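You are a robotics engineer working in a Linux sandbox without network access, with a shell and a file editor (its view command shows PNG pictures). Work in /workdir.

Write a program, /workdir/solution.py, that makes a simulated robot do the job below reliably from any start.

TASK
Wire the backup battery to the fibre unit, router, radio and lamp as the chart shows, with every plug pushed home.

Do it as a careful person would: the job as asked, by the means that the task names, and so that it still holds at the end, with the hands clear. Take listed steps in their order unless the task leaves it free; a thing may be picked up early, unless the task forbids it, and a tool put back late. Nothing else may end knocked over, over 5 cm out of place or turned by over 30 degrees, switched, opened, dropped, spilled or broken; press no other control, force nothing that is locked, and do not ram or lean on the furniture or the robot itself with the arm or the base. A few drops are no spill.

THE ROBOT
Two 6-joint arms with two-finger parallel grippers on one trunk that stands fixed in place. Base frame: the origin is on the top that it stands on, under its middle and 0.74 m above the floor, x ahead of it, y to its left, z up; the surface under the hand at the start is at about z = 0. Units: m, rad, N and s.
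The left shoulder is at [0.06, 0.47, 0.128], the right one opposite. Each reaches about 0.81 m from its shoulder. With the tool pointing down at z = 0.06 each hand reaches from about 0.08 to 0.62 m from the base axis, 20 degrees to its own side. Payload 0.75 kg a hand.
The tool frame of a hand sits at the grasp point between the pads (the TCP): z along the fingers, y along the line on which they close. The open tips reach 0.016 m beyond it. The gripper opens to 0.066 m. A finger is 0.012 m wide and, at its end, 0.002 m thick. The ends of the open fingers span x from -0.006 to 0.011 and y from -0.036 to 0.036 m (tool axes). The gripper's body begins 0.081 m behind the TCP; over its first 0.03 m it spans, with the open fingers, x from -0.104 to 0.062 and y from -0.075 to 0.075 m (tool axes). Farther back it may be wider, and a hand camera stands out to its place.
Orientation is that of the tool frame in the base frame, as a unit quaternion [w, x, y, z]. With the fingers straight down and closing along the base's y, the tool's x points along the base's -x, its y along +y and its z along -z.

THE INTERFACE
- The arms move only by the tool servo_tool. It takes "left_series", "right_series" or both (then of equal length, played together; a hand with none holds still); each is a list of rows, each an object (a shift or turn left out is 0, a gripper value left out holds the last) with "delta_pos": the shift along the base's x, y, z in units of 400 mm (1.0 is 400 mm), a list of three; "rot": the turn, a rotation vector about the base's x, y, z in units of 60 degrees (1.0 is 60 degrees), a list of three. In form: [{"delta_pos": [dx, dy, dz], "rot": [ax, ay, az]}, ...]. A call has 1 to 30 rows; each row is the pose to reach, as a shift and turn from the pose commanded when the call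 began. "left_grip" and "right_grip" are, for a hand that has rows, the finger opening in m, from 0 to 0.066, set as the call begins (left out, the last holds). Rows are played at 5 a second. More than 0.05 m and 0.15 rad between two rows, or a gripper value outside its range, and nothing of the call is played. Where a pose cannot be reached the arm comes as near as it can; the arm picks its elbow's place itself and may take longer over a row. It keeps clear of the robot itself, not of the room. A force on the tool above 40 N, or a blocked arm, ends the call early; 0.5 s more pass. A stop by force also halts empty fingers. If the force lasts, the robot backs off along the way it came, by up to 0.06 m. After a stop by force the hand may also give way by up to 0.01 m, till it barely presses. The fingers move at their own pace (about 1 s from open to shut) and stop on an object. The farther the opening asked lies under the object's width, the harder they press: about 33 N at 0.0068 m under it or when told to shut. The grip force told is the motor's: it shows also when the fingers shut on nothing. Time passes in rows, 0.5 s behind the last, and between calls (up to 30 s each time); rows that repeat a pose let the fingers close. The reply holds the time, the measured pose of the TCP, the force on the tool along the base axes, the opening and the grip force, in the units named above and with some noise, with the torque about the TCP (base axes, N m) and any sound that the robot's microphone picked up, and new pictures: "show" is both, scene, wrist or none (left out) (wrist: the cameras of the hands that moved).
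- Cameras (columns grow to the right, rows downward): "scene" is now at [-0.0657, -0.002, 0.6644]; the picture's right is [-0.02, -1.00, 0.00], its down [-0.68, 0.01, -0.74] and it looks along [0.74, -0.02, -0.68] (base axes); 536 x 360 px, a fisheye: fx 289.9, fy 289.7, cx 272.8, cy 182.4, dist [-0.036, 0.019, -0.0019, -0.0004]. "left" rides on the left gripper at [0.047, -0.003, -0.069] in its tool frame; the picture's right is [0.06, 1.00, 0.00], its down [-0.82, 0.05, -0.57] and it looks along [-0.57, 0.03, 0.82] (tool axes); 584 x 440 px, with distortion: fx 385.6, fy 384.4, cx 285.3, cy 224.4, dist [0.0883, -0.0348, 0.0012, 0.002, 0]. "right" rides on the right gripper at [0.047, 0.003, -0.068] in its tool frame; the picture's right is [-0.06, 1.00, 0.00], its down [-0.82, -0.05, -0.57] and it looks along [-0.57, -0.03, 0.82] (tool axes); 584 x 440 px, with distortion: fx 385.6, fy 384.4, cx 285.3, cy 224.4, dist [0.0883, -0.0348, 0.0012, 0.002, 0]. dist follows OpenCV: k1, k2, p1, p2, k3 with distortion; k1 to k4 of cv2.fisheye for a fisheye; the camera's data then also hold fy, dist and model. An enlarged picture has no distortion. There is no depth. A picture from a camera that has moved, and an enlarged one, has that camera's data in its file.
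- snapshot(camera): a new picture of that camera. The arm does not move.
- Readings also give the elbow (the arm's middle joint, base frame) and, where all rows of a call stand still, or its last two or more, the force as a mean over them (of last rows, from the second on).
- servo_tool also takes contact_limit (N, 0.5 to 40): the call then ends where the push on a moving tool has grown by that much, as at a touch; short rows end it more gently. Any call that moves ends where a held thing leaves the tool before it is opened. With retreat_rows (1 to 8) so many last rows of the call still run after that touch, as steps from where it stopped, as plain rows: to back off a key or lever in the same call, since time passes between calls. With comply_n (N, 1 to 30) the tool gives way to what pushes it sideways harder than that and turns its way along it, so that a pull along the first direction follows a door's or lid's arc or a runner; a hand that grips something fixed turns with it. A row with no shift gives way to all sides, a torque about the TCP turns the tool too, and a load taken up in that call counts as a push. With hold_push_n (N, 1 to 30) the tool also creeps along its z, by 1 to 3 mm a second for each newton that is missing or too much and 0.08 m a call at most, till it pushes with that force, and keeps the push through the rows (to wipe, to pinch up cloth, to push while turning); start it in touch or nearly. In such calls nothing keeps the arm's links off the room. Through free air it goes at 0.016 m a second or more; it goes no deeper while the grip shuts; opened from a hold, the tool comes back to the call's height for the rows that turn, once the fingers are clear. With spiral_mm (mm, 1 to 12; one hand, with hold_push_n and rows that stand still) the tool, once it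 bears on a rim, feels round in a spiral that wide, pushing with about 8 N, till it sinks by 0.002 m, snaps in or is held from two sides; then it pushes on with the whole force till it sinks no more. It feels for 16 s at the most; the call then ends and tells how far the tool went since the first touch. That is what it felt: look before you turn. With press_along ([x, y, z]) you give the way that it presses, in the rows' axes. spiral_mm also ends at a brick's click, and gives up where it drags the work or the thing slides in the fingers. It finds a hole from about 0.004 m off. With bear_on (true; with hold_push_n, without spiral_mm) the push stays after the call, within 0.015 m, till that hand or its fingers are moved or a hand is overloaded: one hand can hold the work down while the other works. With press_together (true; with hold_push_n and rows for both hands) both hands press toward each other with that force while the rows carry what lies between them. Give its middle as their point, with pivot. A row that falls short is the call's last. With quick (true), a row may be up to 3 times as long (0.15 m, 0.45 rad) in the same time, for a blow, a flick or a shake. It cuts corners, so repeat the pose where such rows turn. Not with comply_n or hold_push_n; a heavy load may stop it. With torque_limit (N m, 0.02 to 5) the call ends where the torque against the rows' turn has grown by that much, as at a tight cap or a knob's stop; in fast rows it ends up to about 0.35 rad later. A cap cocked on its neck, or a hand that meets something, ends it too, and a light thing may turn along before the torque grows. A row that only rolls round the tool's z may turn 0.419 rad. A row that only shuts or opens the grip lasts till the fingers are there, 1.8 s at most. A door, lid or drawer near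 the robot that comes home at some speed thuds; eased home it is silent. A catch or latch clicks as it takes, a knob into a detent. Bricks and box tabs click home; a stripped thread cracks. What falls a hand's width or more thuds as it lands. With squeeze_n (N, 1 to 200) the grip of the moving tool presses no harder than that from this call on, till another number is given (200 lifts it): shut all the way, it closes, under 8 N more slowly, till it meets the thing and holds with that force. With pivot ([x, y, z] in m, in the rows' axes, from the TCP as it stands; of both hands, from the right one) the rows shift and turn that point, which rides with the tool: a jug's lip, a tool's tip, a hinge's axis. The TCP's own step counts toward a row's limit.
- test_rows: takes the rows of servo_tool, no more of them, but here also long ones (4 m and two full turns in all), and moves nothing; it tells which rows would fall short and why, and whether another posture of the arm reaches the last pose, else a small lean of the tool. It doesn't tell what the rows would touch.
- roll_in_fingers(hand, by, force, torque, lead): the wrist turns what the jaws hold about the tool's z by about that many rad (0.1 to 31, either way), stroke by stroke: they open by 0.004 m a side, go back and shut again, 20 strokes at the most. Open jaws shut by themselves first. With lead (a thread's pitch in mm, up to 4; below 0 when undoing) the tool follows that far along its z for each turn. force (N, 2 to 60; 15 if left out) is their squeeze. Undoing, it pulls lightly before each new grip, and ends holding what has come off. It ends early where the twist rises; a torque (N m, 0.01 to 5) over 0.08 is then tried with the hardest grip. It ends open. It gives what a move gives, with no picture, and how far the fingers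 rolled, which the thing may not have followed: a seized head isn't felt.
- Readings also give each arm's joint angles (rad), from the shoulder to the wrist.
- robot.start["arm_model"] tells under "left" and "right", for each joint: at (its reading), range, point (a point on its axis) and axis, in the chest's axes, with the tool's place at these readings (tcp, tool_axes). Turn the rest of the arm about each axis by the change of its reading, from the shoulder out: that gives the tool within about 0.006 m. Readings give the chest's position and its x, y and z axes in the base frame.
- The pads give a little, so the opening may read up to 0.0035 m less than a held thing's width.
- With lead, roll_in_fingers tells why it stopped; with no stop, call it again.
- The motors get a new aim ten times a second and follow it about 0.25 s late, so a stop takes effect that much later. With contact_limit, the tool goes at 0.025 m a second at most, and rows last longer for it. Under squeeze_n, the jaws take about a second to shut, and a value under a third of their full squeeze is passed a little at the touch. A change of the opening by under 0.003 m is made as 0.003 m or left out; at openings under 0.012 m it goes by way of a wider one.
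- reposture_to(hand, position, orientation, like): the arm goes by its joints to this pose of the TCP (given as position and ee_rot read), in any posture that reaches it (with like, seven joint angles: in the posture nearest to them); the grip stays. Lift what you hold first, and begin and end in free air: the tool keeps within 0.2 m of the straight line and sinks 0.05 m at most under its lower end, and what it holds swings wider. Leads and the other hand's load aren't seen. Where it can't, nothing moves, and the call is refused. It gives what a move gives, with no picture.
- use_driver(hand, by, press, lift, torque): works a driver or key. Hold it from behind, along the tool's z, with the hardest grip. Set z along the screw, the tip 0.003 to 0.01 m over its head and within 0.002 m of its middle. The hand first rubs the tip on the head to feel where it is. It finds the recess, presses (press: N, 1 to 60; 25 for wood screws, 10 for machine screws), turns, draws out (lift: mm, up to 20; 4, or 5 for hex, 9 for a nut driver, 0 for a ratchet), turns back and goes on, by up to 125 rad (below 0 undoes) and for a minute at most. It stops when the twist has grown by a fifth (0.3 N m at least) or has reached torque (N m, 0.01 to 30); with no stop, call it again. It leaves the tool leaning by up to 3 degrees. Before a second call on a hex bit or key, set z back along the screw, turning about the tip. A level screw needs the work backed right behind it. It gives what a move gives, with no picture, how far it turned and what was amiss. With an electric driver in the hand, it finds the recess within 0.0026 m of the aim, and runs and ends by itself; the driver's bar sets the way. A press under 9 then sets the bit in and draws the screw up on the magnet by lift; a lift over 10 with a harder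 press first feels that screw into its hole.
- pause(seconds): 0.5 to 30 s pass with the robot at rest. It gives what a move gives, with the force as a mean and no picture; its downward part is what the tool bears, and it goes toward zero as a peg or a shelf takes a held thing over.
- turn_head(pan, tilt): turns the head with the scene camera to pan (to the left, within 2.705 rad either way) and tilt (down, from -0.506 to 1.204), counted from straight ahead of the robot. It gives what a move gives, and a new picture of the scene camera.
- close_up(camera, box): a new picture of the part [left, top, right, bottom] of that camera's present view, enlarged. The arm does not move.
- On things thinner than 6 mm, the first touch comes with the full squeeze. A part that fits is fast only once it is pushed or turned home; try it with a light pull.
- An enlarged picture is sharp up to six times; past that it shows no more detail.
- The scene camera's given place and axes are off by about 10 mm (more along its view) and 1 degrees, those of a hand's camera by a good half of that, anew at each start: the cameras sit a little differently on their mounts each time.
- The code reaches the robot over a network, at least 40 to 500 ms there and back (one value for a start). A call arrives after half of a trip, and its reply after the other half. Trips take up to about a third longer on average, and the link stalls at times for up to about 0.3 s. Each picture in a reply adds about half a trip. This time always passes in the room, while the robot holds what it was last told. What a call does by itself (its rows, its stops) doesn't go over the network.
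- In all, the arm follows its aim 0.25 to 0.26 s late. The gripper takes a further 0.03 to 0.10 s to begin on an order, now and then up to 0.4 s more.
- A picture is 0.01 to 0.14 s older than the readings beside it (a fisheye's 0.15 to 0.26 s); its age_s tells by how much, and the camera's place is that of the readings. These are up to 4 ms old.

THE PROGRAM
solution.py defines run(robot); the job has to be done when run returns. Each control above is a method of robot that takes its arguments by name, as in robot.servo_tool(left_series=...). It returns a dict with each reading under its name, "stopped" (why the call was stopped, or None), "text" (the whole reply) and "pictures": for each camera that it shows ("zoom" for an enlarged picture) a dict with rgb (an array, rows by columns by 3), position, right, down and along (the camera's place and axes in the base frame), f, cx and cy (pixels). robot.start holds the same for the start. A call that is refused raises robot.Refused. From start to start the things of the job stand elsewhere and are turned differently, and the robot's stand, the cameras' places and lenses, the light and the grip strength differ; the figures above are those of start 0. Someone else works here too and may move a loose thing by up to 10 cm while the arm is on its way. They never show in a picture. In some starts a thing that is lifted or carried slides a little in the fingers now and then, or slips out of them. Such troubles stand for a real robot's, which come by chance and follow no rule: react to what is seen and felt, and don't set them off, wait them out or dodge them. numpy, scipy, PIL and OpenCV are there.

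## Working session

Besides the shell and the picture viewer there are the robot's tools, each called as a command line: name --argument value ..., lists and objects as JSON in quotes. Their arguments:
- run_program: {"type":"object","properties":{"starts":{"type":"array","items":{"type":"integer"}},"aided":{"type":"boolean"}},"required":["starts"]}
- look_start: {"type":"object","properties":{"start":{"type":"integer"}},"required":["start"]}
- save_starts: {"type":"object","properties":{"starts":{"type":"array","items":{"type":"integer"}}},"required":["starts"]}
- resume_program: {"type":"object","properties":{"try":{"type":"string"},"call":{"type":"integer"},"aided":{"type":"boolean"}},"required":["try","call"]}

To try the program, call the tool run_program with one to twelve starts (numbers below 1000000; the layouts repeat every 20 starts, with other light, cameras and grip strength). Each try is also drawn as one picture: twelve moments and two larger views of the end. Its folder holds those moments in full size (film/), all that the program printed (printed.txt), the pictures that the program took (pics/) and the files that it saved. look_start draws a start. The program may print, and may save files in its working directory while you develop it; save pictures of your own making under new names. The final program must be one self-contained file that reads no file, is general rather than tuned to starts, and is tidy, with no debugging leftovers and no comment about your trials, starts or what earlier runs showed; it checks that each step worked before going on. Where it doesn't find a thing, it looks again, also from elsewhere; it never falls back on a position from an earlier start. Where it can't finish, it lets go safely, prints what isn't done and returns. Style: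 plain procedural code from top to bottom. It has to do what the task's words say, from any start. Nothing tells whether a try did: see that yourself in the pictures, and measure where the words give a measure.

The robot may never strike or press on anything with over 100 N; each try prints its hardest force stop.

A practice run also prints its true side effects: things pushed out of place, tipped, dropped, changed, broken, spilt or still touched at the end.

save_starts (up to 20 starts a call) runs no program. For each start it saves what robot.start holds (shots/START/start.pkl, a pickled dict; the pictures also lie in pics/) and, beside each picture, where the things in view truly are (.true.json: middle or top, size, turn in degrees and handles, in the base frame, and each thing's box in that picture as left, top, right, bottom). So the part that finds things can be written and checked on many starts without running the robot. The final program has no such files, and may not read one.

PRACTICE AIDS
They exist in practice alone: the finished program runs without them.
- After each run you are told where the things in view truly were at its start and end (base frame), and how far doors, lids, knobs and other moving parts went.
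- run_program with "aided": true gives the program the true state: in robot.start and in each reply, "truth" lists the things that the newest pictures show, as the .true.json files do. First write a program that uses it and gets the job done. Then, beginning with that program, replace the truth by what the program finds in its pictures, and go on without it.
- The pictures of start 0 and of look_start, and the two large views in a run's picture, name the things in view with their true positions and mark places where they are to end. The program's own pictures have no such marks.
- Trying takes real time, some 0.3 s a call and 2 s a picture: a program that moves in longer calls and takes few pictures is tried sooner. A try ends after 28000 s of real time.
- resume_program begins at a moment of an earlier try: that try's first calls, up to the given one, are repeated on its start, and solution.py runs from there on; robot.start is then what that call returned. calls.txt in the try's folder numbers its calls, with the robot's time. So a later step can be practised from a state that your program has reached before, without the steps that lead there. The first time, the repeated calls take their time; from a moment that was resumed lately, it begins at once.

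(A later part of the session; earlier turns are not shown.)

```bash
cd /workdir; cat src/p8_push.py src/p9_main.py
```

```text
# ---------------------------------------------------------------- pushing a plug into its socket

# How far a socket may be from where it is thought to be: seen whole, and seen half hidden by the plug.
CLEAR_SPREAD = [0.003] * 3 + [0.03] * 3
HIDDEN_SPREAD = [0.00001, 0.002, 0.002] + [0.0002] * 3
HOME_GAP = 0.0007
# The sideways force (N) that each push adds for every metre that the fingers are off the socket's axis, and its limit.
STEERING, MOST_ASIDE = 1200.0, 5.0


def sight(job, hand, plug, socket, reach, spread):
    """Look at the socket past a plug, given in the tool's frame; gives the socket as seen, and how the plug stands to it."""
    view = close_up(job, hand, placed(box([0.0], *[(-0.011 - reach, 0.011 + reach)] * 2), socket.place, socket.axes))
    if view is None:
        raise Setback('the socket of the %s is out of view' % socket.name)
    pose = placed(plug.place, *view.tool), view.tool[1] @ plug.axes
    covers = ([placed(corners, *view.tool) for corners in fingers(opening(job, hand))]
              + [placed(corners, *pose) for corners in (plug_body(plug.kind), plug_tip(plug.kind))])
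    parts, inwards, ray = socket_parts(socket.kind), socket.axes[:, 0], unit(socket.place - view.place)
    if spread is CLEAR_SPREAD:
        fit = fit_socket(view, socket, reach, covers)
    else:
        _, place = slide_shape(view, parts, socket.place, socket.axes, reach, 40, covers=covers)
        place = place - ray * ((place - socket.place) @ inwards) / (ray @ inwards)
        fit = fit_shape(view, parts, place, socket.axes, spread, 10, covers)
    seen = altered(socket, **vars(fit))
    seen.ray = ray @ seen.axes
    seen.miss = (placed([BODY / 2 + KINDS[plug.kind].length, 0, 0], *pose) - seen.place) @ seen.axes
    seen.slant = pose[1][:, 0] @ seen.axes
    # Once the tip is in the hole, the upper rim of the body tells how far it has yet to go.
    half = KINDS[plug.kind].body[1] / 2
    rim = (placed([BODY / 2, 0, half], *pose) - seen.place) @ seen.axes
    seen.gap = (rim[2] - half) * seen.ray[0] / seen.ray[2] - rim[0]
    trace(' sight', seen.share, 'miss', seen.miss * 1000, 'gap', seen.gap * 1000, np.degrees(turn_vector(seen.axes.T @ pose[1])), 'at', seen.place * 1000, np.degrees(turn_vector(seen.axes @ INWARDS)), 'F', job.reading[hand + '_contact_force'])
    if seen.share < 0.35:
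        raise Setback('the socket of the %s is not in sight' % socket.name)
    return seen


def pose_before(job, hand, held, socket, gap):
    """The tool pose that puts the held plug's tip at a gap from the socket, leant about the tip if the arm needs it."""
    place, axes = tool_for(*plug_before(socket, gap), held)
    tip = placed(held.tip, place, axes)
    for _ in range(2):
        axes = lean_to_reach(job, hand, tip - axes @ held.tip, axes)
    return tip - axes @ held.tip, axes


def tip_from(job, hand, held, socket):
    """Where the readings put the held plug's tip, in the socket's axes."""
    return (placed(held.tip, *tool_pose(job, hand)) - socket.place) @ socket.axes


def press(job, hand, held, socket, push, aside=(0.0, 0.0)):
    """Aim the joints so that the tip, on the socket's axis, bears in and aside with these forces; gives whether it may."""
    place, axes = tool_for(*plug_before(socket, -tip_from(job, hand, held, socket)[0] - 0.0001 * min(push, 10)), held)
    joints = inverse(hand, place, axes)
    jacobian, force = forward(hand, joints)[2], socket.axes @ np.r_[push, aside]
    job.way[hand] = joint_ways(jacobian, socket.axes[:, 0])
    torques = jacobian.T @ np.r_[force, np.cross(axes @ held.tip, force)]
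    aim = joints + SAG + job.trim[hand] + FRICTION * job.way[hand] + torques / STIFFNESS
    try:
        play(job, hand, list(np.linspace(job.aim[hand], aim, 5)[1:]) + [aim])
    except Setback:
        if 'left the tool' in job.reading['stopped']:
            raise
        trace('press stopped', push, job.reading['stopped'][:70])
        return False
    return True


def check_hold(job, hand, held, socket):
    """Look at the held plug again, and make sure that it can be pushed home as it is held."""
    held, length = held_now(job, hand, held), KINDS[held.kind].length
    place, axes = tool_for(*plug_before(socket, -length), held)
    deep_enough = held.place[2] < (0.018 if held.kind == 'round' else 0.0195)
    tip_ahead = held.tip[0] < -length - 0.006
    leans_back = held.axes[2, 0] > np.sin(np.radians(6.5))
    if not (deep_enough and tip_ahead and leans_back and feasible(job, hand, place, axes, -0.01)):
        raise Setback('the %s plug sits badly in the fingers' % held.colour)
    return held


def approach(job, hand, held, socket, deeper):
    """Bring the tip up to the hole in short steps, looking after each; gives the plug as held and the socket as seen."""
    behind, _, above = (job.mount[hand].place - held.tip) @ held.axes
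    clear = np.clip(-0.014 * behind / above, 0.018, 0.045)
    travel(job, hand, *pose_before(job, hand, held, socket, clear + 0.012), heights=CARRY_HEIGHTS, pace=0.02)
    held = held_now(job, hand, held)
    seen = altered(socket, place=sight(job, hand, held, socket, 0.022, CLEAR_SPREAD).place)
    for gap, reach in ((clear + 0.006, 0.01), (clear, 0.005)):
        nudge(job, hand, *pose_before(job, hand, held, seen, gap), pace=0.002, gain=0.8)
        seen = sight(job, hand, held, seen, reach, CLEAR_SPREAD)
    socket.place, socket.axes = seen.place, seen.axes
    held = check_hold(job, hand, held, seen)
    seen.place = seen.place + seen.axes @ seen.ray * deeper / seen.ray[0]
    for gap, gain in ((0.7 * clear, 0.6), (0.011, 0.5), (0.007, 0.35), (0.003, 0.3)):
        nudge(job, hand, *pose_before(job, hand, held, seen, gap), pace=0.001 if gap < 0.012 else 0.002, gain=gain)
        seen = sight(job, hand, held, seen, 0.004, HIDDEN_SPREAD)
    move(job, hand, pose_before(job, hand, held, seen, -0.0015), pace=0.001)
    return held, seen


def settle_on_tip(seen):
    """A tip that is in the hole shows how far along the line of sight the socket truly is."""
    shift = seen.ray * seen.miss[2] / seen.ray[2]
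    seen.place, seen.miss = seen.place + seen.axes @ shift, seen.miss - shift


def drive_in(job, hand, held, seen):
    """Push harder and harder, steering the plug straight; gives the socket as seen at the end."""
    now, length = held, KINDS[held.kind].length
    aside, was_home, allowed = np.zeros(2), False, True
    for push in range(5, 27, 3):
        now = held_now(job, hand, now)
        seen = sight(job, hand, now, seen, 0.003, HIDDEN_SPREAD)
        seen.inside = min(seen.miss[0], length - seen.gap) > 0.28 * length
        seen.home = was_home and seen.gap < HOME_GAP
        slid = (held.place - now.place) @ held.axes[:, 0]
        trace('drive', push - 3, aside, seen.inside, 'slid', slid * 1000)
        trace_state(job, held=held, seen=seen)
        if seen.home or slid > 0.002 or not allowed or push > 23:
            break
        if seen.inside:
            settle_on_tip(seen)
        elif push > 14 or np.linalg.norm(seen.miss[1:]) > (0.003 if push == 5 else 0.0016):
            break
        was_home = seen.inside and seen.gap < HOME_GAP
        grip_off = seen.miss[1:] - (BODY / 2 + length - PUSH_GRIP) * seen.slant[1:]
        aside = np.clip(aside - STEERING * grip_off * (not was_home), -MOST_ASIDE, MOST_ASIDE)
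        allowed = press(job, hand, held, seen, push, aside)
    return seen


def insert(job, grip, held, socket):
    """Put the held plug into its socket, push it as far as the grip allows, and let go."""
    hand, deeper = grip.hand, SOCKETS[socket.name][2]
    held.axes = held.axes @ turn(X * np.radians(grip.lean))
    socket.axes, socket.hand = job.tilt[hand] @ job.board.axes @ INWARDS, hand
    for _ in range(5):
        held, seen = approach(job, hand, held, socket, deeper)
        job.holding, socket.filled = 'plugged', True
        seen = drive_in(job, hand, held, seen)
        press(job, hand, held, seen, 0.0)
        if seen.inside:
            socket.pushes = 2 if seen.home else 0
            return let_go(job, hand)
        # The tip stood on the plate, which shows how far off the plate truly is.
        deeper += np.clip(seen.miss[0] - 0.0005, -0.0007, 0.0007)
        job.holding, socket.filled = 'loose', False
        move(job, hand, pose_before(job, hand, held, seen, 0.015), pace=0.003)
    raise Setback('the %s plug does not find the hole of the %s' % (held.colour, socket.name))


def inspect(job, socket):
    """Look at a socket with the empty hand; gives it as seen, with the plug that sits in it, or None if none does."""
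    hand, kind, colour = socket.hand, socket.kind, socket.colour
    grip = stances(job, socket, COLLAR_GRIP, LEANS, [hand])[0]
    place, axes = push_pose(job, socket, grip, -KINDS[kind].length, COLLAR_GRIP)
    travel(job, hand, place - axes[:, 2] * 0.025, axes, grip=0.036, heights=CARRY_HEIGHTS)
    home, axes = plug_before(socket, 0.002 - KINDS[kind].length)
    view = close_up(job, hand, placed(box(*[(-0.026, 0.026)] * 2, [0.0]), home, axes))
    covers = [placed(corners, *view.tool) for corners in fingers(opening(job, hand))]
    plug = SimpleNamespace(share=0.0)
    for cocked in (0 * Y, -0.15 * Y, 0.15 * Z, -0.15 * Z, 0.15 * Y):
        _, place = slide_shape(view, [(plug_body(kind), MIX[colour])], home, axes @ turn(cocked), 0.011, 40,
                               np.linspace(-0.008, 0.008, 5), covers)
        fit = fit_plug(view, colour, kind, place, axes @ turn(cocked), [0.004] * 3 + [0.03, 0.07, 0.07], covers)
        plug = max(plug, fit, key=lambda candidate: candidate.share)
        if plug.share > 0.85:
            break
    plug.axes = rolled_like(plug.axes, axes)
    tip = (placed([BODY / 2 + KINDS[kind].length, 0, 0], plug.place, plug.axes) - socket.place) @ axes
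    trace('inspect', socket.name, vars(grip), plug.share, tip * 1000, np.degrees(turn_vector(axes.T @ plug.axes)))
    if plug.share < 0.5 or np.abs(tip[1:]).max() > 0.01 or not has_colour(view, plug):
        return None
    seen = sight(job, hand, in_tool(view, plug), socket, 0.007, HIDDEN_SPREAD)
    if abs(seen.miss[1]) > 0.002 or abs(seen.miss[2]) > 0.004:
        return None
    settle_on_tip(seen)
    seen.plug, seen.grip = plug, grip
    return seen


def push_from_behind(job, seen):
    """Shut the fingers on the collar of a plug that is not yet home, and push on the back of its body."""
    hand, inwards = seen.hand, seen.axes[:, 0]
    collar = placed(COLLAR_GRIP * X, seen.plug.place, seen.plug.axes)
    straight = altered(seen.plug, place=collar - inwards * COLLAR_GRIP, axes=seen.axes)
    place, axes = grip_pose(straight, altered(seen.grip, roll=seen.grip.lean), COLLAR_GRIP)
    place = place + axes[:, 2] * 0.001
    set_grip(job, hand, 0.03)
    move(job, hand, (place - inwards * 0.01 - axes[:, 2] * 0.015, axes), (place - inwards * 0.01, axes), pace=0.004)
    for short in (0.006, 0.003, 0.0, 0.0, 0.0, 0.0):
        nudge(job, hand, place - inwards * short, axes, pace=0.001, gain=0.5)
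        if np.linalg.norm(tool_pose(job, hand)[0] - place) < 0.002:
            break
    held = in_tool(SimpleNamespace(tool=tool_pose(job, hand)), straight)
    job.holding = 'plugged'
    set_grip(job, hand, 0.0)
    trace('behind', opening(job, hand), (tool_pose(job, hand)[0] - place) @ seen.axes * 1000)
    trace_state(job, held=held, seen=seen)
    if not 0.004 < opening(job, hand) < 0.0085:
        raise Setback('the fingers missed the collar of the %s plug' % held.colour)
    aside = np.zeros(2)
    for push in (6, 10, 14, 17, 20, 23, 26):
        trace(' behind', push, tip_from(job, hand, held, seen) * 1000, aside, job.reading[hand + '_contact_force'])
        aside = np.clip(aside - STEERING * tip_from(job, hand, held, seen)[1:] * [0.7, 0.3], -MOST_ASIDE, MOST_ASIDE)
        if not press(job, hand, held, seen, push, aside):
            break
    trace(' behind end', tip_from(job, hand, held, seen) * 1000, job.reading[hand + '_contact_force'])
    press(job, hand, held, seen, 0.0)
    let_go(job, hand, 0.026)


# ---------------------------------------------------------------- reading the chart

# The chart's colours, as parts of its paper's white. Each row has a port, a lead's stripe and a device's label.
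STRIPES = {'yellow': (0.97, 0.83, 0.2), 'blue': (0.22, 0.38, 0.8), 'white': (1.02, 1.02, 1.05), 'orange': (1.0, 0.52, 0.2)}
LABELS = {'fibre unit': (1.02, 1.02, 1.05), 'router': (0.18, 0.18, 0.2), 'radio': (0.85, 0.24, 0.22), 'lamp': (0.22, 0.55, 0.38)}
PORT_COLUMN = (0.47, 0.5, 0.55)


def best_order(rows):
    """For each cell, the best sum that gives each row one name of its own, and the number of that order."""
    sums = np.array([sum(rows[name][row] for row, name in enumerate(order)) for order in permutations(rows)])
    return sums.max(0), sums.argmax(0)


def match_chart(job, view):
    """Lay four rows over the chart, at all places and slants; gives the best match and its rows."""
    best = (0.0, None)
    for slant in np.linspace(-0.12, 0.12, 7):
        across, height = np.meshgrid(np.arange(-0.2, 0.22, 0.004), np.arange(0.44, 0.08, -0.001))
        height = height + slant * across
        points = np.stack([-0.19 - 0.36 * (height - 0.26), across, height], -1)
        rgb = sample(view.smooth, project(view, placed(points, job.board.place, job.board.axes)))
        rgb = rgb / np.percentile(rgb[110:250, 35:70], 70, axis=(0, 1))

        def rows(colour, size, aside, pitch):
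            likeness = cv2.blur(np.exp(-((rgb - colour) ** 2).sum(-1) / 0.08), size)
            return [np.roll(likeness, (-row * pitch, -aside), (0, 1))[30:170, 25:80] for row in range(4)]

        for pitch in range(39, 49):
            leads, lead_order = best_order({name: rows(colour, (20, 3), 0, pitch) for name, colour in STRIPES.items()})
            devices, device_order = best_order({name: rows(colour, (6, 24), 25, pitch) for name, colour in LABELS.items()})
            total = (leads + devices + sum(rows(PORT_COLUMN, (5, 40), -24, pitch))) / 12
            cell = np.unravel_index(total.argmax(), total.shape)
            if total[cell] > best[0]:
                best = (total[cell], list(zip(PORTS, list(permutations(STRIPES))[lead_order[cell]],
                                              list(permutations(LABELS))[device_order[cell]])))
    return best


def read_chart(job):
    """Gives the chart's rows: port, colour of the lead and device."""
    middle = placed([-0.19, 0.01, 0.26], job.board.place, job.board.axes)
    for hand, across in (('left', 0.30), ('right', 0.30), ('left', 0.24), ('right', 0.24)):
        travel(job, hand, *aim_camera(job, hand, np.array([0.49, across * SIDE[hand], 0.25]), middle, 40 * SIDE[hand]),
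               grip=0.066, heights=(0.2,))
        score, rows = match_chart(job, snapshot(job, hand))
        trace('chart', score, rows)
        if score > 0.55:
            return rows
    raise Setback('the chart cannot be read')


# ---------------------------------------------------------------- the job

# How far to the side each device's plug is laid at first.
DRAWS = {'router': 0.42, 'fibre unit': 0.5, 'radio': 0.42, 'lamp': 0.5}


def recover(job):
    """After a setback, lay down or leave what the hand holds, and draw the hand back."""
    hand = job.busy
    for _ in range(3) if hand else ():
        try:
            place, axes = tool_pose(job, hand)
            if job.holding == 'loose' and opening(job, hand) > 0.002:
                clear = place + X * max(0.0, job.board.place[0] + 0.1 - place[0])
                move(job, hand, (clear, axes), (np.r_[clear[:2], min(place[2], 0.022)], axes), pace=0.008)
            elif job.holding == 'plugged':
                move(job, hand, (place, axes))
            return let_go(job, hand, max(0.032, opening(job, hand)))
        except (Setback, job.robot.Refused):
            job.holding = None
            if tool_pose(job, hand)[0][2] > 0.06:
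                with suppress(job.robot.Refused):
                    renew_command(job, hand)


def attempt(job, step, *arguments, tries):
    """Try a step till it says that it is done; gives whether it is."""
    job.glimpsed, job.setbacks = None, 0
    for _ in range(tries):
        try:
            if step(job, *arguments):
                return True
        except (Setback, job.robot.Refused) as setback:
            print('Setback:', setback)
            trace('SETBACK', setback)
            job.setbacks += 1
            recover(job)
            if isinstance(setback, Lost):
                break
    return False


def lay_ready(job, plug, socket):
    """Lay a plug down before its socket, so that the hand that is to push it in can take it."""
    side = SIDE[socket.stances[0].hand]
    shoulder, wanted = SHOULDER * [1, side, 0], socket.place + 0.11 * X
    if side * plug.place[1] < 0:
        # It lies on the other hand's side, and changes hands in the middle.
        wanted[1] = side * min(side * wanted[1], 0.08)
    spots = free_spots(job, plug, wanted)
    # The lead may draw the plug off its spot, and turn it back; so each time it is turned farther.
    good = [cell for cell in spots if all(pushing_grip(job, lying(plug.kind, cell + 0.03 * unit(cell - shoulder), turned), socket, 0.012)
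                                          for turned in (180, 180 + 22 * side))]
    nearer = sorted(spots[::3], key=lambda cell: np.linalg.norm(cell - shoulder))
    turn_by = wrap(180 + 35 * side - bearing_of(plug.axes)) + 25 * side * (socket.lays % 3)
    socket.lays += 1
    shift_plug(job, plug, socket, good + nearer, turn_by)
    socket.tried = False


def draw_aside(job, device):
    """Draw a lead by its device end to that side of the table, which brings its other end clear of the far side's leads."""
    side, port = np.sign(device.across), job.sockets[device.mate]
    far = [0.2, 0.6 * side, 0.125] if SIDE[port.stances[0].hand] == side else [0.2, 0.54 * side, 0.085]
    plug = find_plug(job, device)
    if device.kind == port.kind and side * plug.place[1] < 0 and side * plug.axes[1, 0] < -0.5:
        raise Lost('only one %s plug is in sight' % device.colour)
    device.lies = plug.place[1]
    if side * plug.place[1] < 0:
        lay_ready(job, plug, device)
        return False
    spots = free_spots(job, plug, placed([0.09, DRAWS[device.name] * side, 0], job.board.place, job.board.axes))
    port.lies = job.board.place[1] + 0.1 * side
    return shift_plug(job, plug, device, spots, wrap(180 + 10 * side - bearing_of(plug.axes)),
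                      placed(far, job.board.place, job.board.axes))


def haul_in(job, device):
    """Pull a lead by its other end, since its device end is hidden, out of reach or hangs over the table's edge."""
    port = job.sockets[device.mate]
    port.lies = device.lies - 0.45 * np.sign(device.across)
    plug = find_plug(job, port)
    return shift_plug(job, plug, port, free_spots(job, plug, plug.place + 0.14 * plug.axes[:, 0]), 0)


def connect(job, socket):
    """Take the next step towards a plug that is home in this socket; gives whether it is seen to be."""
    trace('== connect', socket.name, job.reading['time_s'])
    trace_state(job)
    if socket.filled:
        seen = inspect(job, socket)
        # A plug that two hard pushes have moved no farther stands at its stop.
        if seen and seen.gap < HOME_GAP * (1 + min(socket.pushes, 2) / 2):
            return True
        job.changes += 1
        if seen:
            push_from_behind(job, seen)
            socket.pushes += 1
            return False
        socket.filled, socket.pushes = False, 0
    job.changes += 1
    try:
        plug = find_plug(job, socket)
    except Lost:
        # It may sit in its socket after all; the next round looks there again.
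        socket.filled = socket.hand is not None
        raise
    # Where the last try went wrong from the place where the plug lay, it is first laid elsewhere.
    level = lying(plug.kind, plug.place, bearing_of(plug.axes))
    grip = None if socket.tried or on_edge(plug) else pushing_grip(job, level, socket, 0.008)
    socket.lies = plug.place[1]
    if grip:
        socket.tried = True
        held = held_now(job, grip.hand, pick_up(job, plug, grip, [PUSH_GRIP], firmly=True))
        socket.lies = socket.place[1]
        insert(job, grip, held, socket)
    else:
        lay_ready(job, plug, socket)
    return False


def survey(job):
    """Learn the cameras, find the sockets and give each its lead from the chart."""
    calibrate_cameras(job)
    find_board(job)
    find_sockets(job)
    for port, colour, device in read_chart(job):
        for socket, mate in ((job.sockets[port], device), (job.sockets[device], port)):
            vars(socket).update(colour=colour, mate=mate, hand=None, tried=False, pushes=0, lays=0, tips=0, edgewise=False)
            socket.lies = job.board.place[1] + (0.3 * np.sign(socket.across) if mate == port else 0.0)
            socket.stances = stances(job, socket, PUSH_GRIP, LEANS if socket.kind == 'round' else [0])
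            trace(socket.name, colour, [(grip.hand, grip.pitch, grip.lean) for grip in socket.stances])
    return True


def wire(job, device):
    """Take one lead to its port and its device; gives whether both plugs are seen to be home."""
    port = job.sockets[device.mate]
    for _ in range(0 if port.filled or device.filled else 3):
        if attempt(job, draw_aside, device, tries=3):
            break
        attempt(job, haul_in, device, tries=2)
    return attempt(job, connect, port, tries=10) and attempt(job, connect, device, tries=10)


def run(robot):
    job = new_job(robot)
    for hand in HANDS:
        take_command(job, hand, *park_pose(hand))
    undone = list(DRAWS)
    if attempt(job, survey, tries=2):
        trace_state(job)
        # Handling one lead can loosen another, so the last round is one in which nothing had to be touched.
        for _ in range(5):
            job.changes = 0
            undone = [name for name in DRAWS if not wire(job, job.sockets[name])]
            if not job.changes:
                break
    for hand in HANDS:
        attempt(job, park, hand, tries=1)
    print('Not done: the leads to the ' + ', the '.join(undone) if undone else 'All eight plugs are home.')
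```

```bash
cd /workdir; cat src/p4_room.py src/p5_table.py
```

```text
# ---------------------------------------------------------------- keeping clear of the things on the board

# Boxes in the board's frame (its origin lies under the middle of the battery's face): x from, y from, x to, y to, top.
OBSTACLES = np.array([[-0.13, -0.106, 0.0, 0.106, 0.108],      # battery
                      [-0.074, -0.062, -0.056, 0.062, 0.149],  # its handle
                      [-0.06, 0.13, 0.0, 0.27, 0.106],         # radio
                      [-0.047, 0.236, -0.043, 0.252, 0.15],    # its aerial
                      [-0.047, 0.229, -0.043, 0.24, 0.19],
                      [-0.046, 0.229, -0.046, 0.229, 0.23],
                      [-0.09, 0.305, -0.005, 0.387, 0.153],    # lamp
                      [-0.09, -0.39, 0.0, 0.39, 0.070],        # router, fibre unit and the lamp's foot
                      [-0.095, -0.275, -0.075, -0.15, 0.162],  # the router's aerials
                      *([-0.3, -0.202, -0.09 - 0.36 * top, 0.21, top]  # the chart, which leans back
                        for top in np.linspace(0.16, 0.41, 14))])
HAND = np.concatenate([box((-0.015, 0.017), (-0.035, 0.035), [-0.025]),
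                       box((-0.022, 0.03), (-0.05, 0.0, 0.05), [-0.06]),
                       box((-0.03, 0.005, 0.04), np.linspace(-0.075, 0.075, 9), (-0.081, -0.11)),
                       box((-0.04, -0.055, -0.07, -0.085), (-0.022, 0.0, 0.022), [-0.099]),
                       box([-0.104], (-0.022, 0.0, 0.022), (-0.11, -0.13)),
                       box([0.065], (-0.022, 0.022), (-0.065, -0.1))])


def clearance(job, hand, place, axes):
    """How far hand and arm keep off the table and the things on the board, beyond the room that errors need."""
    arm = arm_points(job, hand, place, axes)
    points = np.r_[(placed(HAND, place, job.tilt[hand].T @ axes) - job.board.place) @ job.board.axes, arm]
    room = np.r_[0.002 + 0.06 * np.linalg.norm(HAND, axis=1), np.full(len(arm), ARM_RADIUS)]
    beyond = np.maximum(points[:, None] - OBSTACLES[:, 2:], 0)
    beyond[..., :2] = np.maximum(beyond[..., :2], OBSTACLES[:, :2] - points[:, None, :2])
    return np.min(np.minimum(np.linalg.norm(beyond, axis=2).min(1), points[:, 2]) - room)


def feasible(job, hand, place, axes, slack=0.0):
    """Whether the hand can take this pose, with so much reach and half as much room to spare."""
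    return reachable(hand, place, axes, slack, 0.06 + 5 * slack) and clearance(job, hand, place, axes) > slack / 2


def travel(job, hand, place, axes, grip=None, heights=(0.10, 0.14, 0.18, 0.22), pace=0.035):
    """Go up, across and down to a pose, no higher than it takes to keep clear; the other arm makes way first."""
    if job.busy not in (None, hand):
        park(job, job.busy)
    job.busy = hand
    start, start_axes = tool_pose(job, hand)
    for height in heights:
        poses = [(np.r_[start[:2], max(start[2], height)], start_axes), (np.r_[place[:2], max(place[2], height)], axes),
                 (place, axes)]
        path = [forward(hand, joints)[:2] for joints in joint_path(job, hand, poses[:2], 0.02)]
        if all(clearance(job, hand, *pose) > 0 for pose in path if pose[0][2] > height - 0.005):
            break
    move(job, hand, *poses, pace=pace, grip=grip)


def park_pose(hand):
    return np.array([0.42, 0.46 * SIDE[hand], 0.22]), hand_axes(100 * SIDE[hand])


def park(job, hand):
    job.busy = hand
    travel(job, hand, *park_pose(hand), heights=(0.14, 0.18, 0.22))
    take_command(job, hand, *park_pose(hand))
    job.trim[hand], job.busy = np.zeros(6), None


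# ---------------------------------------------------------------- finding the leads on the table

COLOURS = (*MIX, 'glare')
BOARD_EDGE = 0.022
TABLE_EDGES = (0.29, 0.58)
# The ways a plug may lie: level, on its edge, rolled or pitched.
TILTS = (0 * X, np.pi / 2 * X, 0.52 * X, -0.52 * X, 1.05 * X, -1.05 * X, 0.35 * Y, -0.35 * Y)
# Where to look for a plug, counted from where it should be: outwards in long steps, and later in between.
SEARCH_STEPS = [0.075 * step for step in sorted(range(-14, 15), key=lambda step: abs(step) + 3.5 * (step % 2))]


def colour_of(rgb):
    """The number of the lead colour that each pixel is nearest to; in glare, orange and yellow both look cream."""
    red, green, blue = np.moveaxis(np.asarray(rgb, float), -1, 0)
    cream = (green > np.maximum(190, 0.87 * red)) & (blue > 0.6 * red) & (blue < 0.83 * green)
    return np.select([blue > 1.35 * red, cream, blue > 0.68 * red, green - blue > 0.7 * (red - blue)],
                     [COLOURS.index(name) for name in ('blue', 'glare', 'white', 'yellow')], COLOURS.index('orange'))


def lead_colours(rgb, wood):
    """The number of the colour in each pixel, or -1 where it does not stand out from the wood."""
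    colours, ratio = colour_of(rgb), rgb / (wood + 1.0)
    return np.where(np.where(colours == COLOURS.index('blue'), ratio[..., 2] > 1.3, ratio[..., :2].mean(-1) > 1.27), colours, -1)


def table_map(job, hand, view, middle, half, level=0.0):
    """The table round a point as seen from above, 1 mm a cell: the cells, which are seen, and the lead colour in each."""
    xs, ys = (middle[k] + np.arange(-half[k], half[k], 0.001) for k in (0, 1))
    cells = np.stack(np.meshgrid(xs, ys, [level + 0.005], indexing='ij'), -1)[:, :, 0]
    pixels = project(view, cells)
    free = np.ones(view.rgb.shape[:2], np.uint8)
    for corners in fingers(opening(job, hand)):
        longer = np.r_[corners, corners[4:] + (corners[4:] - corners[:4]) * 0.3]
        cv2.fillConvexPoly(free, np.clip(hull_of(view, placed(longer, *view.tool))[1], -9000, 9000).astype(np.int32), 0)
    for socket in [socket for socket in job.sockets.values() if socket.filled]:
        corners = placed(box((-0.045, 0.0), *[(-0.013, 0.013)] * 2), socket.place, socket.axes)
        cv2.fillConvexPoly(free, np.clip(hull_of(view, corners)[1], -9000, 9000).astype(np.int32), 0)
    free = cv2.erode(free, np.ones((7, 7)), borderValue=0)
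    ahead, across, _ = np.moveaxis((cells - job.board.place) @ job.board.axes, -1, 0)
    seen = (sample(free, pixels) > 0) & (ahead > BOARD_EDGE) & (ahead < TABLE_EDGES[0]) & (np.abs(across) < TABLE_EDGES[1])
    rgb = sample(view.rgb, pixels)
    if seen.any():
        rgb[~seen] = np.median(rgb[seen], axis=0)
    return SimpleNamespace(cells=cells, seen=seen, colours=np.where(seen, lead_colours(rgb, cv2.medianBlur(rgb, 51)), -1))


def plug_guesses(table, colour):
    """Where the map holds something of this colour with the outline of a plug, the likeliest first."""
    own = (table.colours == COLOURS.index(colour)).astype(np.float32)
    own_or_hidden = np.maximum(own, 0.5 * ((table.colours >= 0) | ~table.seen)).astype(np.float32)
    x, y = np.mgrid[-30:31, -30:31]
    scores, angles = [], np.arange(0, 360, 10)
    for angle in angles:
        along, across = x * heading(angle)[0] + y * heading(angle)[1], abs(y * heading(angle)[0] - x * heading(angle)[1])
        body, collar = (abs(along) < 13) & (across < 5.5), (abs(along + 22) < 6) & (across < 2.5)
        flanks, ahead = (abs(along) < 18) & (abs(across - 12.5) < 2), (abs(along - 22) < 5) & (across < 7)
        scores.append(cv2.filter2D(own_or_hidden, -1, body / body.sum(), borderType=cv2.BORDER_CONSTANT)
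                      + cv2.filter2D(own, -1, 0.3 * (body / body.sum() + collar / collar.sum() - ahead / ahead.sum())
                                     - flanks / flanks.sum(), borderType=cv2.BORDER_CONSTANT))
    best, guesses = np.max(scores, 0), []
    while best.max() > 1.1 and len(guesses) < 6:
        row, column = np.unravel_index(best.argmax(), best.shape)
        guesses.append(SimpleNamespace(place=table.cells[row, column], score=best.max(),
                                       axes=turn(Z * np.radians(angles[np.argmax(scores, 0)[row, column]]))))
        cv2.circle(best, (int(column), int(row)), 30, 0, -1)
    return guesses


def fit_plug(view, colour, kind, place, axes, spread, covers, reaches=(12, 8, 5, 3, 2)):
    fit = SimpleNamespace(place=place, axes=axes)
    for mix, contrast, stage in ((MIX[colour], 20, reaches), (ANY_MIX, 12, (3, 2, 2))):
        fit = fit_shape(view, [(plug_body(kind), mix)], fit.place, fit.axes, spread, contrast,
                        [*covers, placed(plug_collar(0.0005), fit.place, fit.axes)], stage)
    return SimpleNamespace(colour=colour, kind=kind, **vars(fit))


def has_colour(view, plug):
    """Whether enough of the body shows the plug's colour; another lead or glare may lie over it."""
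    points = placed(box(np.linspace(-0.012, 0.012, 9), np.linspace(-0.005, 0.005, 7), (-0.002, 0.002)), plug.place, plug.axes)
    colours = colour_of(sample(view.smooth, project(view, points)[None]))
    return np.mean(colours == COLOURS.index(plug.colour)) > 0.25 * max(0.4, np.mean(colours != COLOURS.index('glare')))


def is_backwards(view, plug):
    """Whether the lead runs on from where the metal tip should be, rather than from behind the body."""
    fan = np.array([[(x, y * max(0.002, x / 2 - 0.01), 0.0) for y in np.linspace(-1, 1, 9)] for x in np.linspace(0.02, 0.034, 15)])
    wood, shares = np.median(view.rgb[::8, ::8], axis=(0, 1)), []
    for end in (1, -1):
        pixels = project(view, placed(end * fan, plug.place, plug.axes))
        own = lead_colours(sample(view.smooth, pixels), wood) == COLOURS.index(plug.colour)
        shares.append(np.where(np.all((pixels > 0) & (pixels < view.rgb.shape[1::-1]), -1), own, 0.5).max(1).mean())
    return shares[0] > shares[1] + 0.35


def match_plug(view, colour, kind, place, axes, reach, covers):
    """Fit a whole plug near a pose; its score counts body, collar and tip, and favours one that lies level on the table."""
    parts = [(plug_body(kind), MIX[colour]), (plug_collar(), MIX[colour]), (plug_tip(kind), METAL_MIX)]
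    span = np.linalg.norm(place - view.place)
    spread = [0.05 * span] * 3 + [0.03 if kind == 'round' else 0.1, 0.06, 0.1]
    _, slid = slide_shape(view, parts, place, axes, reach, 40, np.linspace(-1, 1, 9) * (0.01 + 0.07 * span), covers)
    fit = fit_shape(view, parts, slid, axes, spread, 20, covers, (12, 8, 5))
    plug = fit_plug(view, colour, kind, fit.place, fit.axes, spread, covers, (3, 2))
    covers = [*covers, placed(plug_body(kind), plug.place, plug.axes)]
    collar, metal = (slide_shape(view, [part], plug.place, plug.axes, 0.0005, 25, covers=covers)[0] for part in parts[1:])
    off_table = max(0.0, abs(plug.place[2] - place[2] - 0.003) - 0.004 - 0.06 * span)
    plug.score = (plug.share + 0.4 * metal + 0.3 * collar - 15 * off_table
                  - 0.35 * min(abs(plug.axes[2, 1]), 0.4) - 0.2 * abs(plug.axes[2, 0]))
    return plug


def best_match(view, colour, kinds, place, bearing, reach, covers):
    """The kind and tilt of plug that fit best near a pose, with how far that kind leads over the others."""
    fits = []
    for count, vector in enumerate(TILTS):
        fits += [match_plug(view, colour, kind, place, turn(Z * np.radians(bearing)) @ turn(vector), reach, covers)
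                 for kind in kinds if kind != 'round' or not vector[0]]
        plug = max(fits, key=lambda fit: fit.score)
        # A flat plug on its edge looks much like a round one, so that is always tried.
        if plug.score > 1.42 and count:
            break
    plug.lead = plug.score - max([fit.score for fit in fits if fit.kind != plug.kind], default=0.0)
    return plug


def recognise_plug(job, hand, guess, colour, kinds):
    """Enlarge a guess; gives the plug there, or None."""
    view = close_up(job, hand, guess.place + box(*[(-0.033, 0.033)] * 2, [0.0]))
    if view is None:
        return None
    covers = [placed(corners, *view.tool) for corners in fingers(opening(job, hand))]
    plug = SimpleNamespace(score=-np.inf)
    for reach, turned in ((0.006, 0), (0.014, 0), (0.014, 14), (0.014, -14)):
        match = best_match(view, colour, kinds, guess.place, bearing_of(guess.axes) + turned, reach, covers)
        if is_backwards(view, match):
            match = best_match(view, colour, kinds, guess.place, bearing_of(guess.axes) + turned + 180, reach, covers)
        plug = max(plug, match, key=lambda fit: fit.score)
        if plug.score > 1.1:
            break
    trace('recognise', colour, plug.kind, plug.score, plug.share, 'lead', plug.lead, plug.place, 'bearing', bearing_of(plug.axes), 'tilt', np.degrees(np.arcsin(plug.axes[2, :2])), reach, turned)
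    if plug.share < 0.5 or plug.score < 0.83 or not has_colour(view, plug):
        return None
    # Its size tells only roughly how far off it is, but it cannot lie under the table's top.
    ray = plug.place - view.place
    lowest = 0.003 if np.linalg.norm(ray) > 0.2 else job.level[hand]
    plug.place = plug.place + ray * max(0.0, lowest - plug.place[2]) / ray[2]
    return plug


def look_down(job, across):
    """Look at the table from above, at this distance to the left; gives the hand that looks and the table's map."""
    hand = 'left' if across > (-0.03 if job.busy == 'left' else 0.03) else 'right'
    ahead, stand = job.board.place[0] + 0.16, SIDE[hand] * max(0.11, abs(across))
    for height in (0.32, 0.30, 0.28):
        pose = aim_camera(job, hand, np.array([ahead, stand, height]), (ahead - 0.005, across, 0), 50 * stand)
        if reachable(hand, *pose):
            break
    travel(job, hand, *pose, grip=0.066)
    return hand, table_map(job, hand, snapshot(job, hand), (ahead + 0.005, across), (0.16, 0.18))


def find_plug(job, socket):
    """Look over the table for a socket's loose plug, from where it is thought to lie outwards."""
    glimpsed, job.glimpsed = job.glimpsed, None
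    if glimpsed:
        return glimpsed
    mate = job.sockets[socket.mate]
    looks = [socket.lies + step for step in SEARCH_STEPS if abs(socket.lies + step - job.board.place[1]) < TABLE_EDGES[1]]
    for count, across in enumerate(looks):
        hand, table = look_down(job, across)
        guesses = plug_guesses(table, socket.colour)
        trace('look', hand, across, [np.r_[guess.place[:2], guess.score] for guess in guesses])
        for guess in sorted(guesses, key=lambda guess: (guess.score < 1.4, abs(guess.place[1] - socket.lies)))[:3]:
            plug = recognise_plug(job, hand, guess, socket.colour, sorted({socket.kind, mate.kind}))
            if plug and plug.lead > 0.15:
                if plug.kind == socket.kind:
                    return plug
            elif guess.score > 1.3 and np.abs(guess.place[1] - np.array(looks[:count + 1])).min() > 0.05:
                looks.insert(count + 1, guess.place[1])
            elif plug and (mate.filled or abs(plug.place[1] - socket.lies) < abs(plug.place[1] - mate.lies)):
                # Its tip does not tell which end this is, but the other end is elsewhere.
                plug.kind = socket.kind
                return plug
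    raise Lost('no loose %s plug is in sight' % socket.colour)
```

```bash
cd /workdir; diff src_045/p7_pick.py src/p7_pick.py | sed -n '/plan_tip_over/,$p' | head -120; cat dev/b.sh dev/res.sh dev/trace.py dev/hang.py
```

```text
< def plan_tip_over(job, plug, grips, spots, slant):
<     """A grip, and the poses that lay down a flat plug that stands on its edge, rolled this way; or None."""
<     bearing = bearing_of(plug.axes)
<     bearings = sorted(bearing + np.arange(-90, 91, 30), key=lambda turned: abs(wrap(turned - 180)))
<     for farthest, turned, cell, grip in product((120, 90, 60), bearings, spots[::4], grips):
<         # It is rolled past level in the air for its lead to follow, and then let go at a slant.
<         steps = [(0, 0.12), (farthest / 2, 0.13), (farthest, 0.14), (70, 0.08), (50, 0.03), (50, 0.009)]
<         laid, side, poses = lying(plug.kind, cell, turned), -slant if grip.facing else slant, []
<         for roll, height in steps[::-1]:
<             place, axes = grip_pose(laid, altered(grip, pitch=0, roll=roll * side), 0.0)
---
> def plan_tip_over(job, plug, spots, bearing, slant):
>     """A grip, and the poses that lay down a flat plug that stands on its edge, rolled this way if the arm can."""
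>     grips = loose_grips(job, plug, 0.0, LEANS)
>     for turned, side, cell, grip in product(bearing + np.array([0, 20, -20, 45, -45]), (slant, -slant), spots[:150:2], grips):
>         laid, poses = lying(plug.kind, cell, turned), []
>         # It is let go at a slant; before that it is rolled on as far as the arm can, for its lead to follow.
>         for roll, height in ((50, 0.009), (50, 0.03), (70, 0.06), (90, 0.1), (120, 0.12)):
>             place, axes = grip_pose(laid, altered(grip, pitch=0, roll=-roll * side if grip.facing else roll * side), 0.0)
266,286c347,369
<         if len(poses) == len(steps) and turns_short_way(grip.hand, grip_pose(plug, grip), poses[0]):
<             return grip, poses
<     return None
< 
< 
< def tip_over(job, plug, socket, grip, spots):
<     """Lay down flat a plug that is held by its broad sides; gives whether there was room for it."""
<     for slant in socket.slants:
<         plan = plan_tip_over(job, plug, [grip], spots, slant)
<         if plan:
<             # The twist in the lead may let it fall to one side only, so next time the other side comes first.
<             hand, poses, socket.slants = grip.hand, plan[1], [-slant]
<             trace('tip over', poses[-1][0], slant, np.degrees(np.arccos(-poses[2][1][2, 2])))
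<             travel(job, hand, *poses[0], heights=CARRY_HEIGHTS, pace=0.02)
<             move(job, hand, *poses[1:-1], pace=0.015)
<             move(job, hand, poses[-1], pace=0.006)
<             let_go(job, hand, opening(job, hand) + 0.016)
<             socket.lies = poses[-1][0][1]
<             return True
<     socket.slants = [socket.slants[0], -socket.slants[0]]
<     return False
---
>         place, axes = grip_pose(laid, altered(grip, pitch=0, roll=0), 0.0)
>         if len(poses) > 1 and turns_short_way(grip.hand, grip_pose(plug, grip), (place, axes)):
>             return grip, [(np.r_[place[:2], poses[0][0][2]], axes)] + poses
>     raise Setback('there is no room to tip the %s plug over' % plug.colour)
> 
> 
> def tip_over(job, plug, socket):
>     """Lay down flat a plug that stands on its edge, with its lead drawn straight, since a bend in it would twist the plug."""
>     mate = job.sockets[socket.mate]
>     side = np.sign(plug.place[1] - mate.lies)
>     spots = free_spots(job, plug, np.array([job.board.place[0] + 0.15, mate.lies + side * (0.38 if mate.filled else 0.5)]))
>     grip, poses = plan_tip_over(job, plug, spots, 90 * side, (-1) ** socket.tips)
>     socket.tips, socket.edgewise = socket.tips + 1, False
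>     trace('tip over', poses[-1][0], len(poses), vars(grip), bearing_of(poses[0][1]))
>     pick_up(job, plug, grip, LOOSE_SHIFTS)
>     hand = grip.hand
>     if opening(job, hand) > 0.013:
>         poses = [poses[0], (np.r_[poses[0][0][:2], 0.018], poses[0][1])]
>     travel(job, hand, *poses[0], heights=(0.06, *CARRY_HEIGHTS), pace=0.02)
>     move(job, hand, *poses[:-1], pace=0.015)
>     move(job, hand, poses[-1], pace=0.006)
>     let_go(job, hand, opening(job, hand) + 0.016)
>     socket.lies = poses[-1][0][1]
291,293c374,377
<     holds = list(product(HANDS, (0, 180)))
<     tipping = on_edge(plug) and plan_tip_over(job, plug, loose_grips(job, plug, holds, 0.0, LEANS), spots, socket.slants[0])
<     grip, laid, put = plan_shift(job, plug, [(tipping[0].hand, tipping[0].facing)] if tipping else holds, spots, turn_by)
---
>     if on_edge(plug) or socket.edgewise:
>         tip_over(job, plug, socket)
>         return False
>     grip, laid, put = plan_shift(job, plug, spots, turn_by)
295c379
<     pick_up(job, plug, grip, (0.0, PUSH_GRIP, 0.004, -0.009, 0.008))
---
>     pick_up(job, plug, grip, LOOSE_SHIFTS)
297,298c381,383
<     if plug.kind != 'round' and opening(job, hand) < 0.013 and tip_over(job, plug, socket, grip, spots):
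<         return False
---
>     if plug.kind != 'round' and opening(job, hand) < 0.013:
>         socket.edgewise = True
>         raise Setback('the %s plug stands on its edge' % plug.colour)
#!/bin/bash
cd /workdir; cat src/p*.py "${@/#/dev/}" > solution.py; python3 -c "exec(open('solution.py').read())" && (python3 -m pyflakes solution.py 2>/dev/null | head; true)
#!/bin/bash
# res.sh RUN CALL 'python statements'
cd /workdir; printf 'def run(robot):\n    job, kw = load(robot, "%s", %s)\n    S = job.sockets\n    %s\n    for hand in HANDS:\n        attempt(job, park, hand, tries=1)\n' "$1" "$2" "$3" > dev/res.py; bash dev/b.sh trace.py $4 res.py

import pickle as _pickle, copy as _copy
class _Proxy:
    def __init__(self,robot,first=0):
        self._r=robot; self.start=robot.start; self.Refused=robot.Refused; self.n=first; self.t=robot.start.get('time_s',0); self.job=None; self.log=[]
    def __getattr__(self,k):
        f=getattr(self._r,k)
        def call(**kw):
            self.n+=1; r=f(**kw); self.t=r.get('time_s',self.t)
            if r.get('truth'):
                with open('truth.txt','a') as g: g.write('%d '%self.n+'; '.join('%s %s y%d t%d h%d'%(t['name'].replace(' plug',''),t['centre'],t['yaw'],t['tilt'],1000*(t['foot_top_z'][1]-t['foot_top_z'][0])) for t in r['truth'] if 'plug' in t['name'])+'\n')
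            return r
        return call
_P=[None]
def _fmt(a):
    if isinstance(a,(float,np.floating)): return '%.4g'%a if abs(a)>=0.1 else '%.3f'%a
    if isinstance(a,(np.ndarray,list,tuple)): return '['+' '.join(_fmt(b) for b in a)+']'
    return str(a)
def trace(*a):
    p=_P[0]
    with open('trace.txt','a') as f: f.write('%d %.0f '%(p.n,p.t)+' '.join(_fmt(b) for b in a)+'\n')
def trace_state(job,**kw):
    d={k:v for k,v in vars(job).items() if k not in('robot','reading','lens')}; d['reading']={k:v for k,v in job.reading.items() if k!='pictures'}
    d['lens']={h:SimpleNamespace(**{**vars(v),'rgb':np.zeros((440,584,0)),'smooth':None}) for h,v in job.lens.items()}
    _pickle.dump((d,kw),open('job_%d.pkl'%_P[0].n,'wb'))
def trace_servo(job,hand):
    r=job.reading
    with open('servo.txt','a') as f: f.write(' '.join('%.5f'%v for v in np.r_[_P[0].n,SIDE[hand],bool(r['stopped']),job.aim[hand],joints_now(job,hand),r[hand+'_contact_force'],r[hand+'_moment'],job.way[hand],job.trim[hand]])+'\n')
_new_job=new_job
def new_job(robot):
    _P[0]=_Proxy(robot); return _new_job(_P[0])
def load(robot,run,n):
    import glob
    d,kw=_pickle.load(open(glob.glob('/workdir/runs/%s*/job_%d.pkl'%(run,n))[0],'rb')); _P[0]=_Proxy(robot,n)
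    return SimpleNamespace(**d,robot=_P[0]),SimpleNamespace(**kw)
_attempt=attempt
def attempt(job,step,*a,tries):
    if _P[0].t>LIMIT and step is not park: return False
    return _attempt(job,step,*a,tries=tries)
LIMIT=2600
_load=load
def load(robot,run,n):
    job,kw=_load(robot,run,n)
    for s in job.sockets.values(): vars(s).setdefault('tips',0); vars(s).setdefault('edgewise',False)
    return job,kw
def hang(job, socket, height=0.28, dip=0):
    plug = find_plug(job, socket)
    mate = job.sockets[socket.mate]
    side = np.sign(plug.place[1] - mate.lies)
    grips = [upright_grip(job, plug, hand, facing, 0.0, PITCHES, LEANS, 30 if facing else -30) for hand in ('left',) for facing in (0, 180)]
    grip = max(filter(None, grips), key=lambda g: g.pitch if g.facing else -g.pitch)
    trace('hang', vars(grip), plug.place, bearing_of(plug.axes))
    pick_up(job, plug, grip, LOOSE_SHIFTS)
    hand = grip.hand
    trace('opening', opening(job, hand))
    x = job.board.place[0] + 0.13
    axes = hand_axes(90 * side + grip.facing)
    top = np.array([x, mate.lies + side * 0.2, height])
    end = np.array([x, mate.lies + side * 0.38, 0.03])
    travel(job, hand, top, hand_axes(90 * side + grip.facing, -dip if grip.facing else dip), heights=CARRY_HEIGHTS, pace=0.02)
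    move(job, hand, (end + Z * 0.1, axes), pace=0.015)
    move(job, hand, (end, axes), pace=0.01)
    let_go(job, hand, opening(job, hand) + 0.016)
    socket.lies = end[1]
    plug = find_plug(job, socket)
    return True
```

```bash
cd /workdir; sed -n '/^def loose_grips/,/^def cluttered/p;/^def plan_tip_over/,$p' src_045/p7_pick.py; grep -n slants src_045/*.py
```

```text
def loose_grips(job, plug, holds, slack, rolls):
    """The least leaning grip for each hand and facing, the best first; after setbacks the other facing gets its turn."""
    grips = filter(None, [upright_grip(job, plug, hand, facing, slack, PITCHES, rolls) for hand, facing in holds])
    wanted = 180 * (job.setbacks // 2 % 2)
    return sorted(grips, key=lambda grip: np.hypot(grip.pitch, 1.6 * grip.roll) + 6 * (grip.facing != wanted))


def plan_lay(job, plug, grips, spots, turn_by, rolls):
    """The first spot where one of the grips can lay the plug down, so turned; gives that grip, the plug and the grip there."""
    for cell, grip in product(spots, grips):
        laid = lying(plug.kind, cell, bearing_of(plug.axes) + turn_by)
        pitches = [pitch for pitch in PITCHES if abs(pitch - grip.pitch) <= 20]
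        put = upright_grip(job, laid, grip.hand, grip.facing, 0.0, pitches, rolls, grip.pitch)
        if put and turns_short_way(grip.hand, grip_pose(plug, grip), grip_pose(laid, put)):
            # Taken with the pitch that it is laid down with, the plug comes down level.
            alike = altered(grip, pitch=put.pitch)
            return alike if can_take(job, plug, alike, 0.012) else grip, laid, put
    return None


def plan_shift(job, plug, holds, spots, turn_by):
    """Choose a grip, one of the spots and the grip to lay the plug down there, turned as far as the wrist allows."""
    for slack, share in ((0.012, 1.0), (0.012, 0.6), (0.0, 1.0), (0.012, 0.3), (0.0, 0.5), (0.0, 0.0)):
        # The fingers roll a flat plug with them, and too far rolled it ends on its edge.
        rolls = range(-30, 31, 10) if plug.kind == 'round' else LEANS[:3] if slack else LEANS
        plan = plan_lay(job, plug, loose_grips(job, plug, holds, slack, rolls), spots, share * turn_by, rolls)
        if plan:
            return plan
    raise Setback('the %s plug lies out of reach' % plug.colour)


def cluttered(table, plug, shift, within):
def plan_tip_over(job, plug, grips, spots, slant):
    """A grip, and the poses that lay down a flat plug that stands on its edge, rolled this way; or None."""
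    bearing = bearing_of(plug.axes)
    bearings = sorted(bearing + np.arange(-90, 91, 30), key=lambda turned: abs(wrap(turned - 180)))
    for farthest, turned, cell, grip in product((120, 90, 60), bearings, spots[::4], grips):
        # It is rolled past level in the air for its lead to follow, and then let go at a slant.
        steps = [(0, 0.12), (farthest / 2, 0.13), (farthest, 0.14), (70, 0.08), (50, 0.03), (50, 0.009)]
        laid, side, poses = lying(plug.kind, cell, turned), -slant if grip.facing else slant, []
        for roll, height in steps[::-1]:
            place, axes = grip_pose(laid, altered(grip, pitch=0, roll=roll * side), 0.0)
            if not feasible(job, grip.hand, place + Z * height, axes):
                break
            poses.insert(0, (place + Z * height, axes))
        if len(poses) == len(steps) and turns_short_way(grip.hand, grip_pose(plug, grip), poses[0]):
            return grip, poses
    return None


def tip_over(job, plug, socket, grip, spots):
    """Lay down flat a plug that is held by its broad sides; gives whether there was room for it."""
    for slant in socket.slants:
        plan = plan_tip_over(job, plug, [grip], spots, slant)
        if plan:
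            # The twist in the lead may let it fall to one side only, so next time the other side comes first.
            hand, poses, socket.slants = grip.hand, plan[1], [-slant]
            trace('tip over', poses[-1][0], slant, np.degrees(np.arccos(-poses[2][1][2, 2])))
            travel(job, hand, *poses[0], heights=CARRY_HEIGHTS, pace=0.02)
            move(job, hand, *poses[1:-1], pace=0.015)
            move(job, hand, poses[-1], pace=0.006)
            let_go(job, hand, opening(job, hand) + 0.016)
            socket.lies = poses[-1][0][1]
            return True
    socket.slants = [socket.slants[0], -socket.slants[0]]
    return False


def shift_plug(job, plug, socket, spots, turn_by, by_way_of=None):
    """Lay a socket's plug down at one of the spots, turned; gives False if it had to be tipped over instead."""
    holds = list(product(HANDS, (0, 180)))
    tipping = on_edge(plug) and plan_tip_over(job, plug, loose_grips(job, plug, holds, 0.0, LEANS), spots, socket.slants[0])
    grip, laid, put = plan_shift(job, plug, [(tipping[0].hand, tipping[0].facing)] if tipping else holds, spots, turn_by)
    trace('shift', plug.place, bearing_of(plug.axes), 'to', laid.place, bearing_of(laid.axes), vars(put))
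    pick_up(job, plug, grip, (0.0, PUSH_GRIP, 0.004, -0.009, 0.008))
    hand, (place, axes) = grip.hand, grip_pose(laid, put, 0.0)
    if plug.kind != 'round' and opening(job, hand) < 0.013 and tip_over(job, plug, socket, grip, spots):
        return False
    if by_way_of is not None:
        # A plug that is turned high over the table twists its lead, so it comes down first.
        travel(job, hand, by_way_of, tool_pose(job, hand)[1], heights=CARRY_HEIGHTS, pace=0.02)
        move(job, hand, (np.r_[by_way_of[:2], 0.07], tool_pose(job, hand)[1]), pace=0.02)
    # The plug comes in tip first, so that its lead trails straight behind it and does not swing it round.
    behind = [place - laid.axes[:, 0] * run + Z * (0.02 + 0.2 * run) for run in (0.15, 0.12, 0.09, 0.06, 0.03, 0.0)]
    behind = next((point for point in behind if feasible(job, hand, point, lean_to_reach(job, hand, point, axes), -0.001)
                   and np.linalg.norm(wrist_offset(hand, point, axes)) < REACH + 0.06), behind[-1])
    trace(' trail', behind, place)
    if by_way_of is None:
        travel(job, hand, behind, axes, heights=CARRY_HEIGHTS, pace=0.02)
    move(job, hand, (behind, axes), (place + Z * 0.015, axes), pace=0.015)
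    move(job, hand, (place + Z * 0.002, axes), pace=0.006)
    let_go(job, hand, opening(job, hand) + 0.016)
    socket.lies = laid.place[1]
    return True


src_045/p7_pick.py:273:    for slant in socket.slants:
src_045/p7_pick.py:277:            hand, poses, socket.slants = grip.hand, plan[1], [-slant]
src_045/p7_pick.py:285:    socket.slants = [socket.slants[0], -socket.slants[0]]
src_045/p7_pick.py:292:    tipping = on_edge(plug) and plan_tip_over(job, plug, loose_grips(job, plug, holds, 0.0, LEANS), spots, socket.slants[0])
src_045/p9_main.py:16:    """Lay four rows over the chart, at all places and slants; gives the best match and its rows."""
src_045/p9_main.py:171:            vars(socket).update(colour=colour, mate=mate, hand=None, tried=False, pushes=0, lays=0, slants=[1, -1])
```

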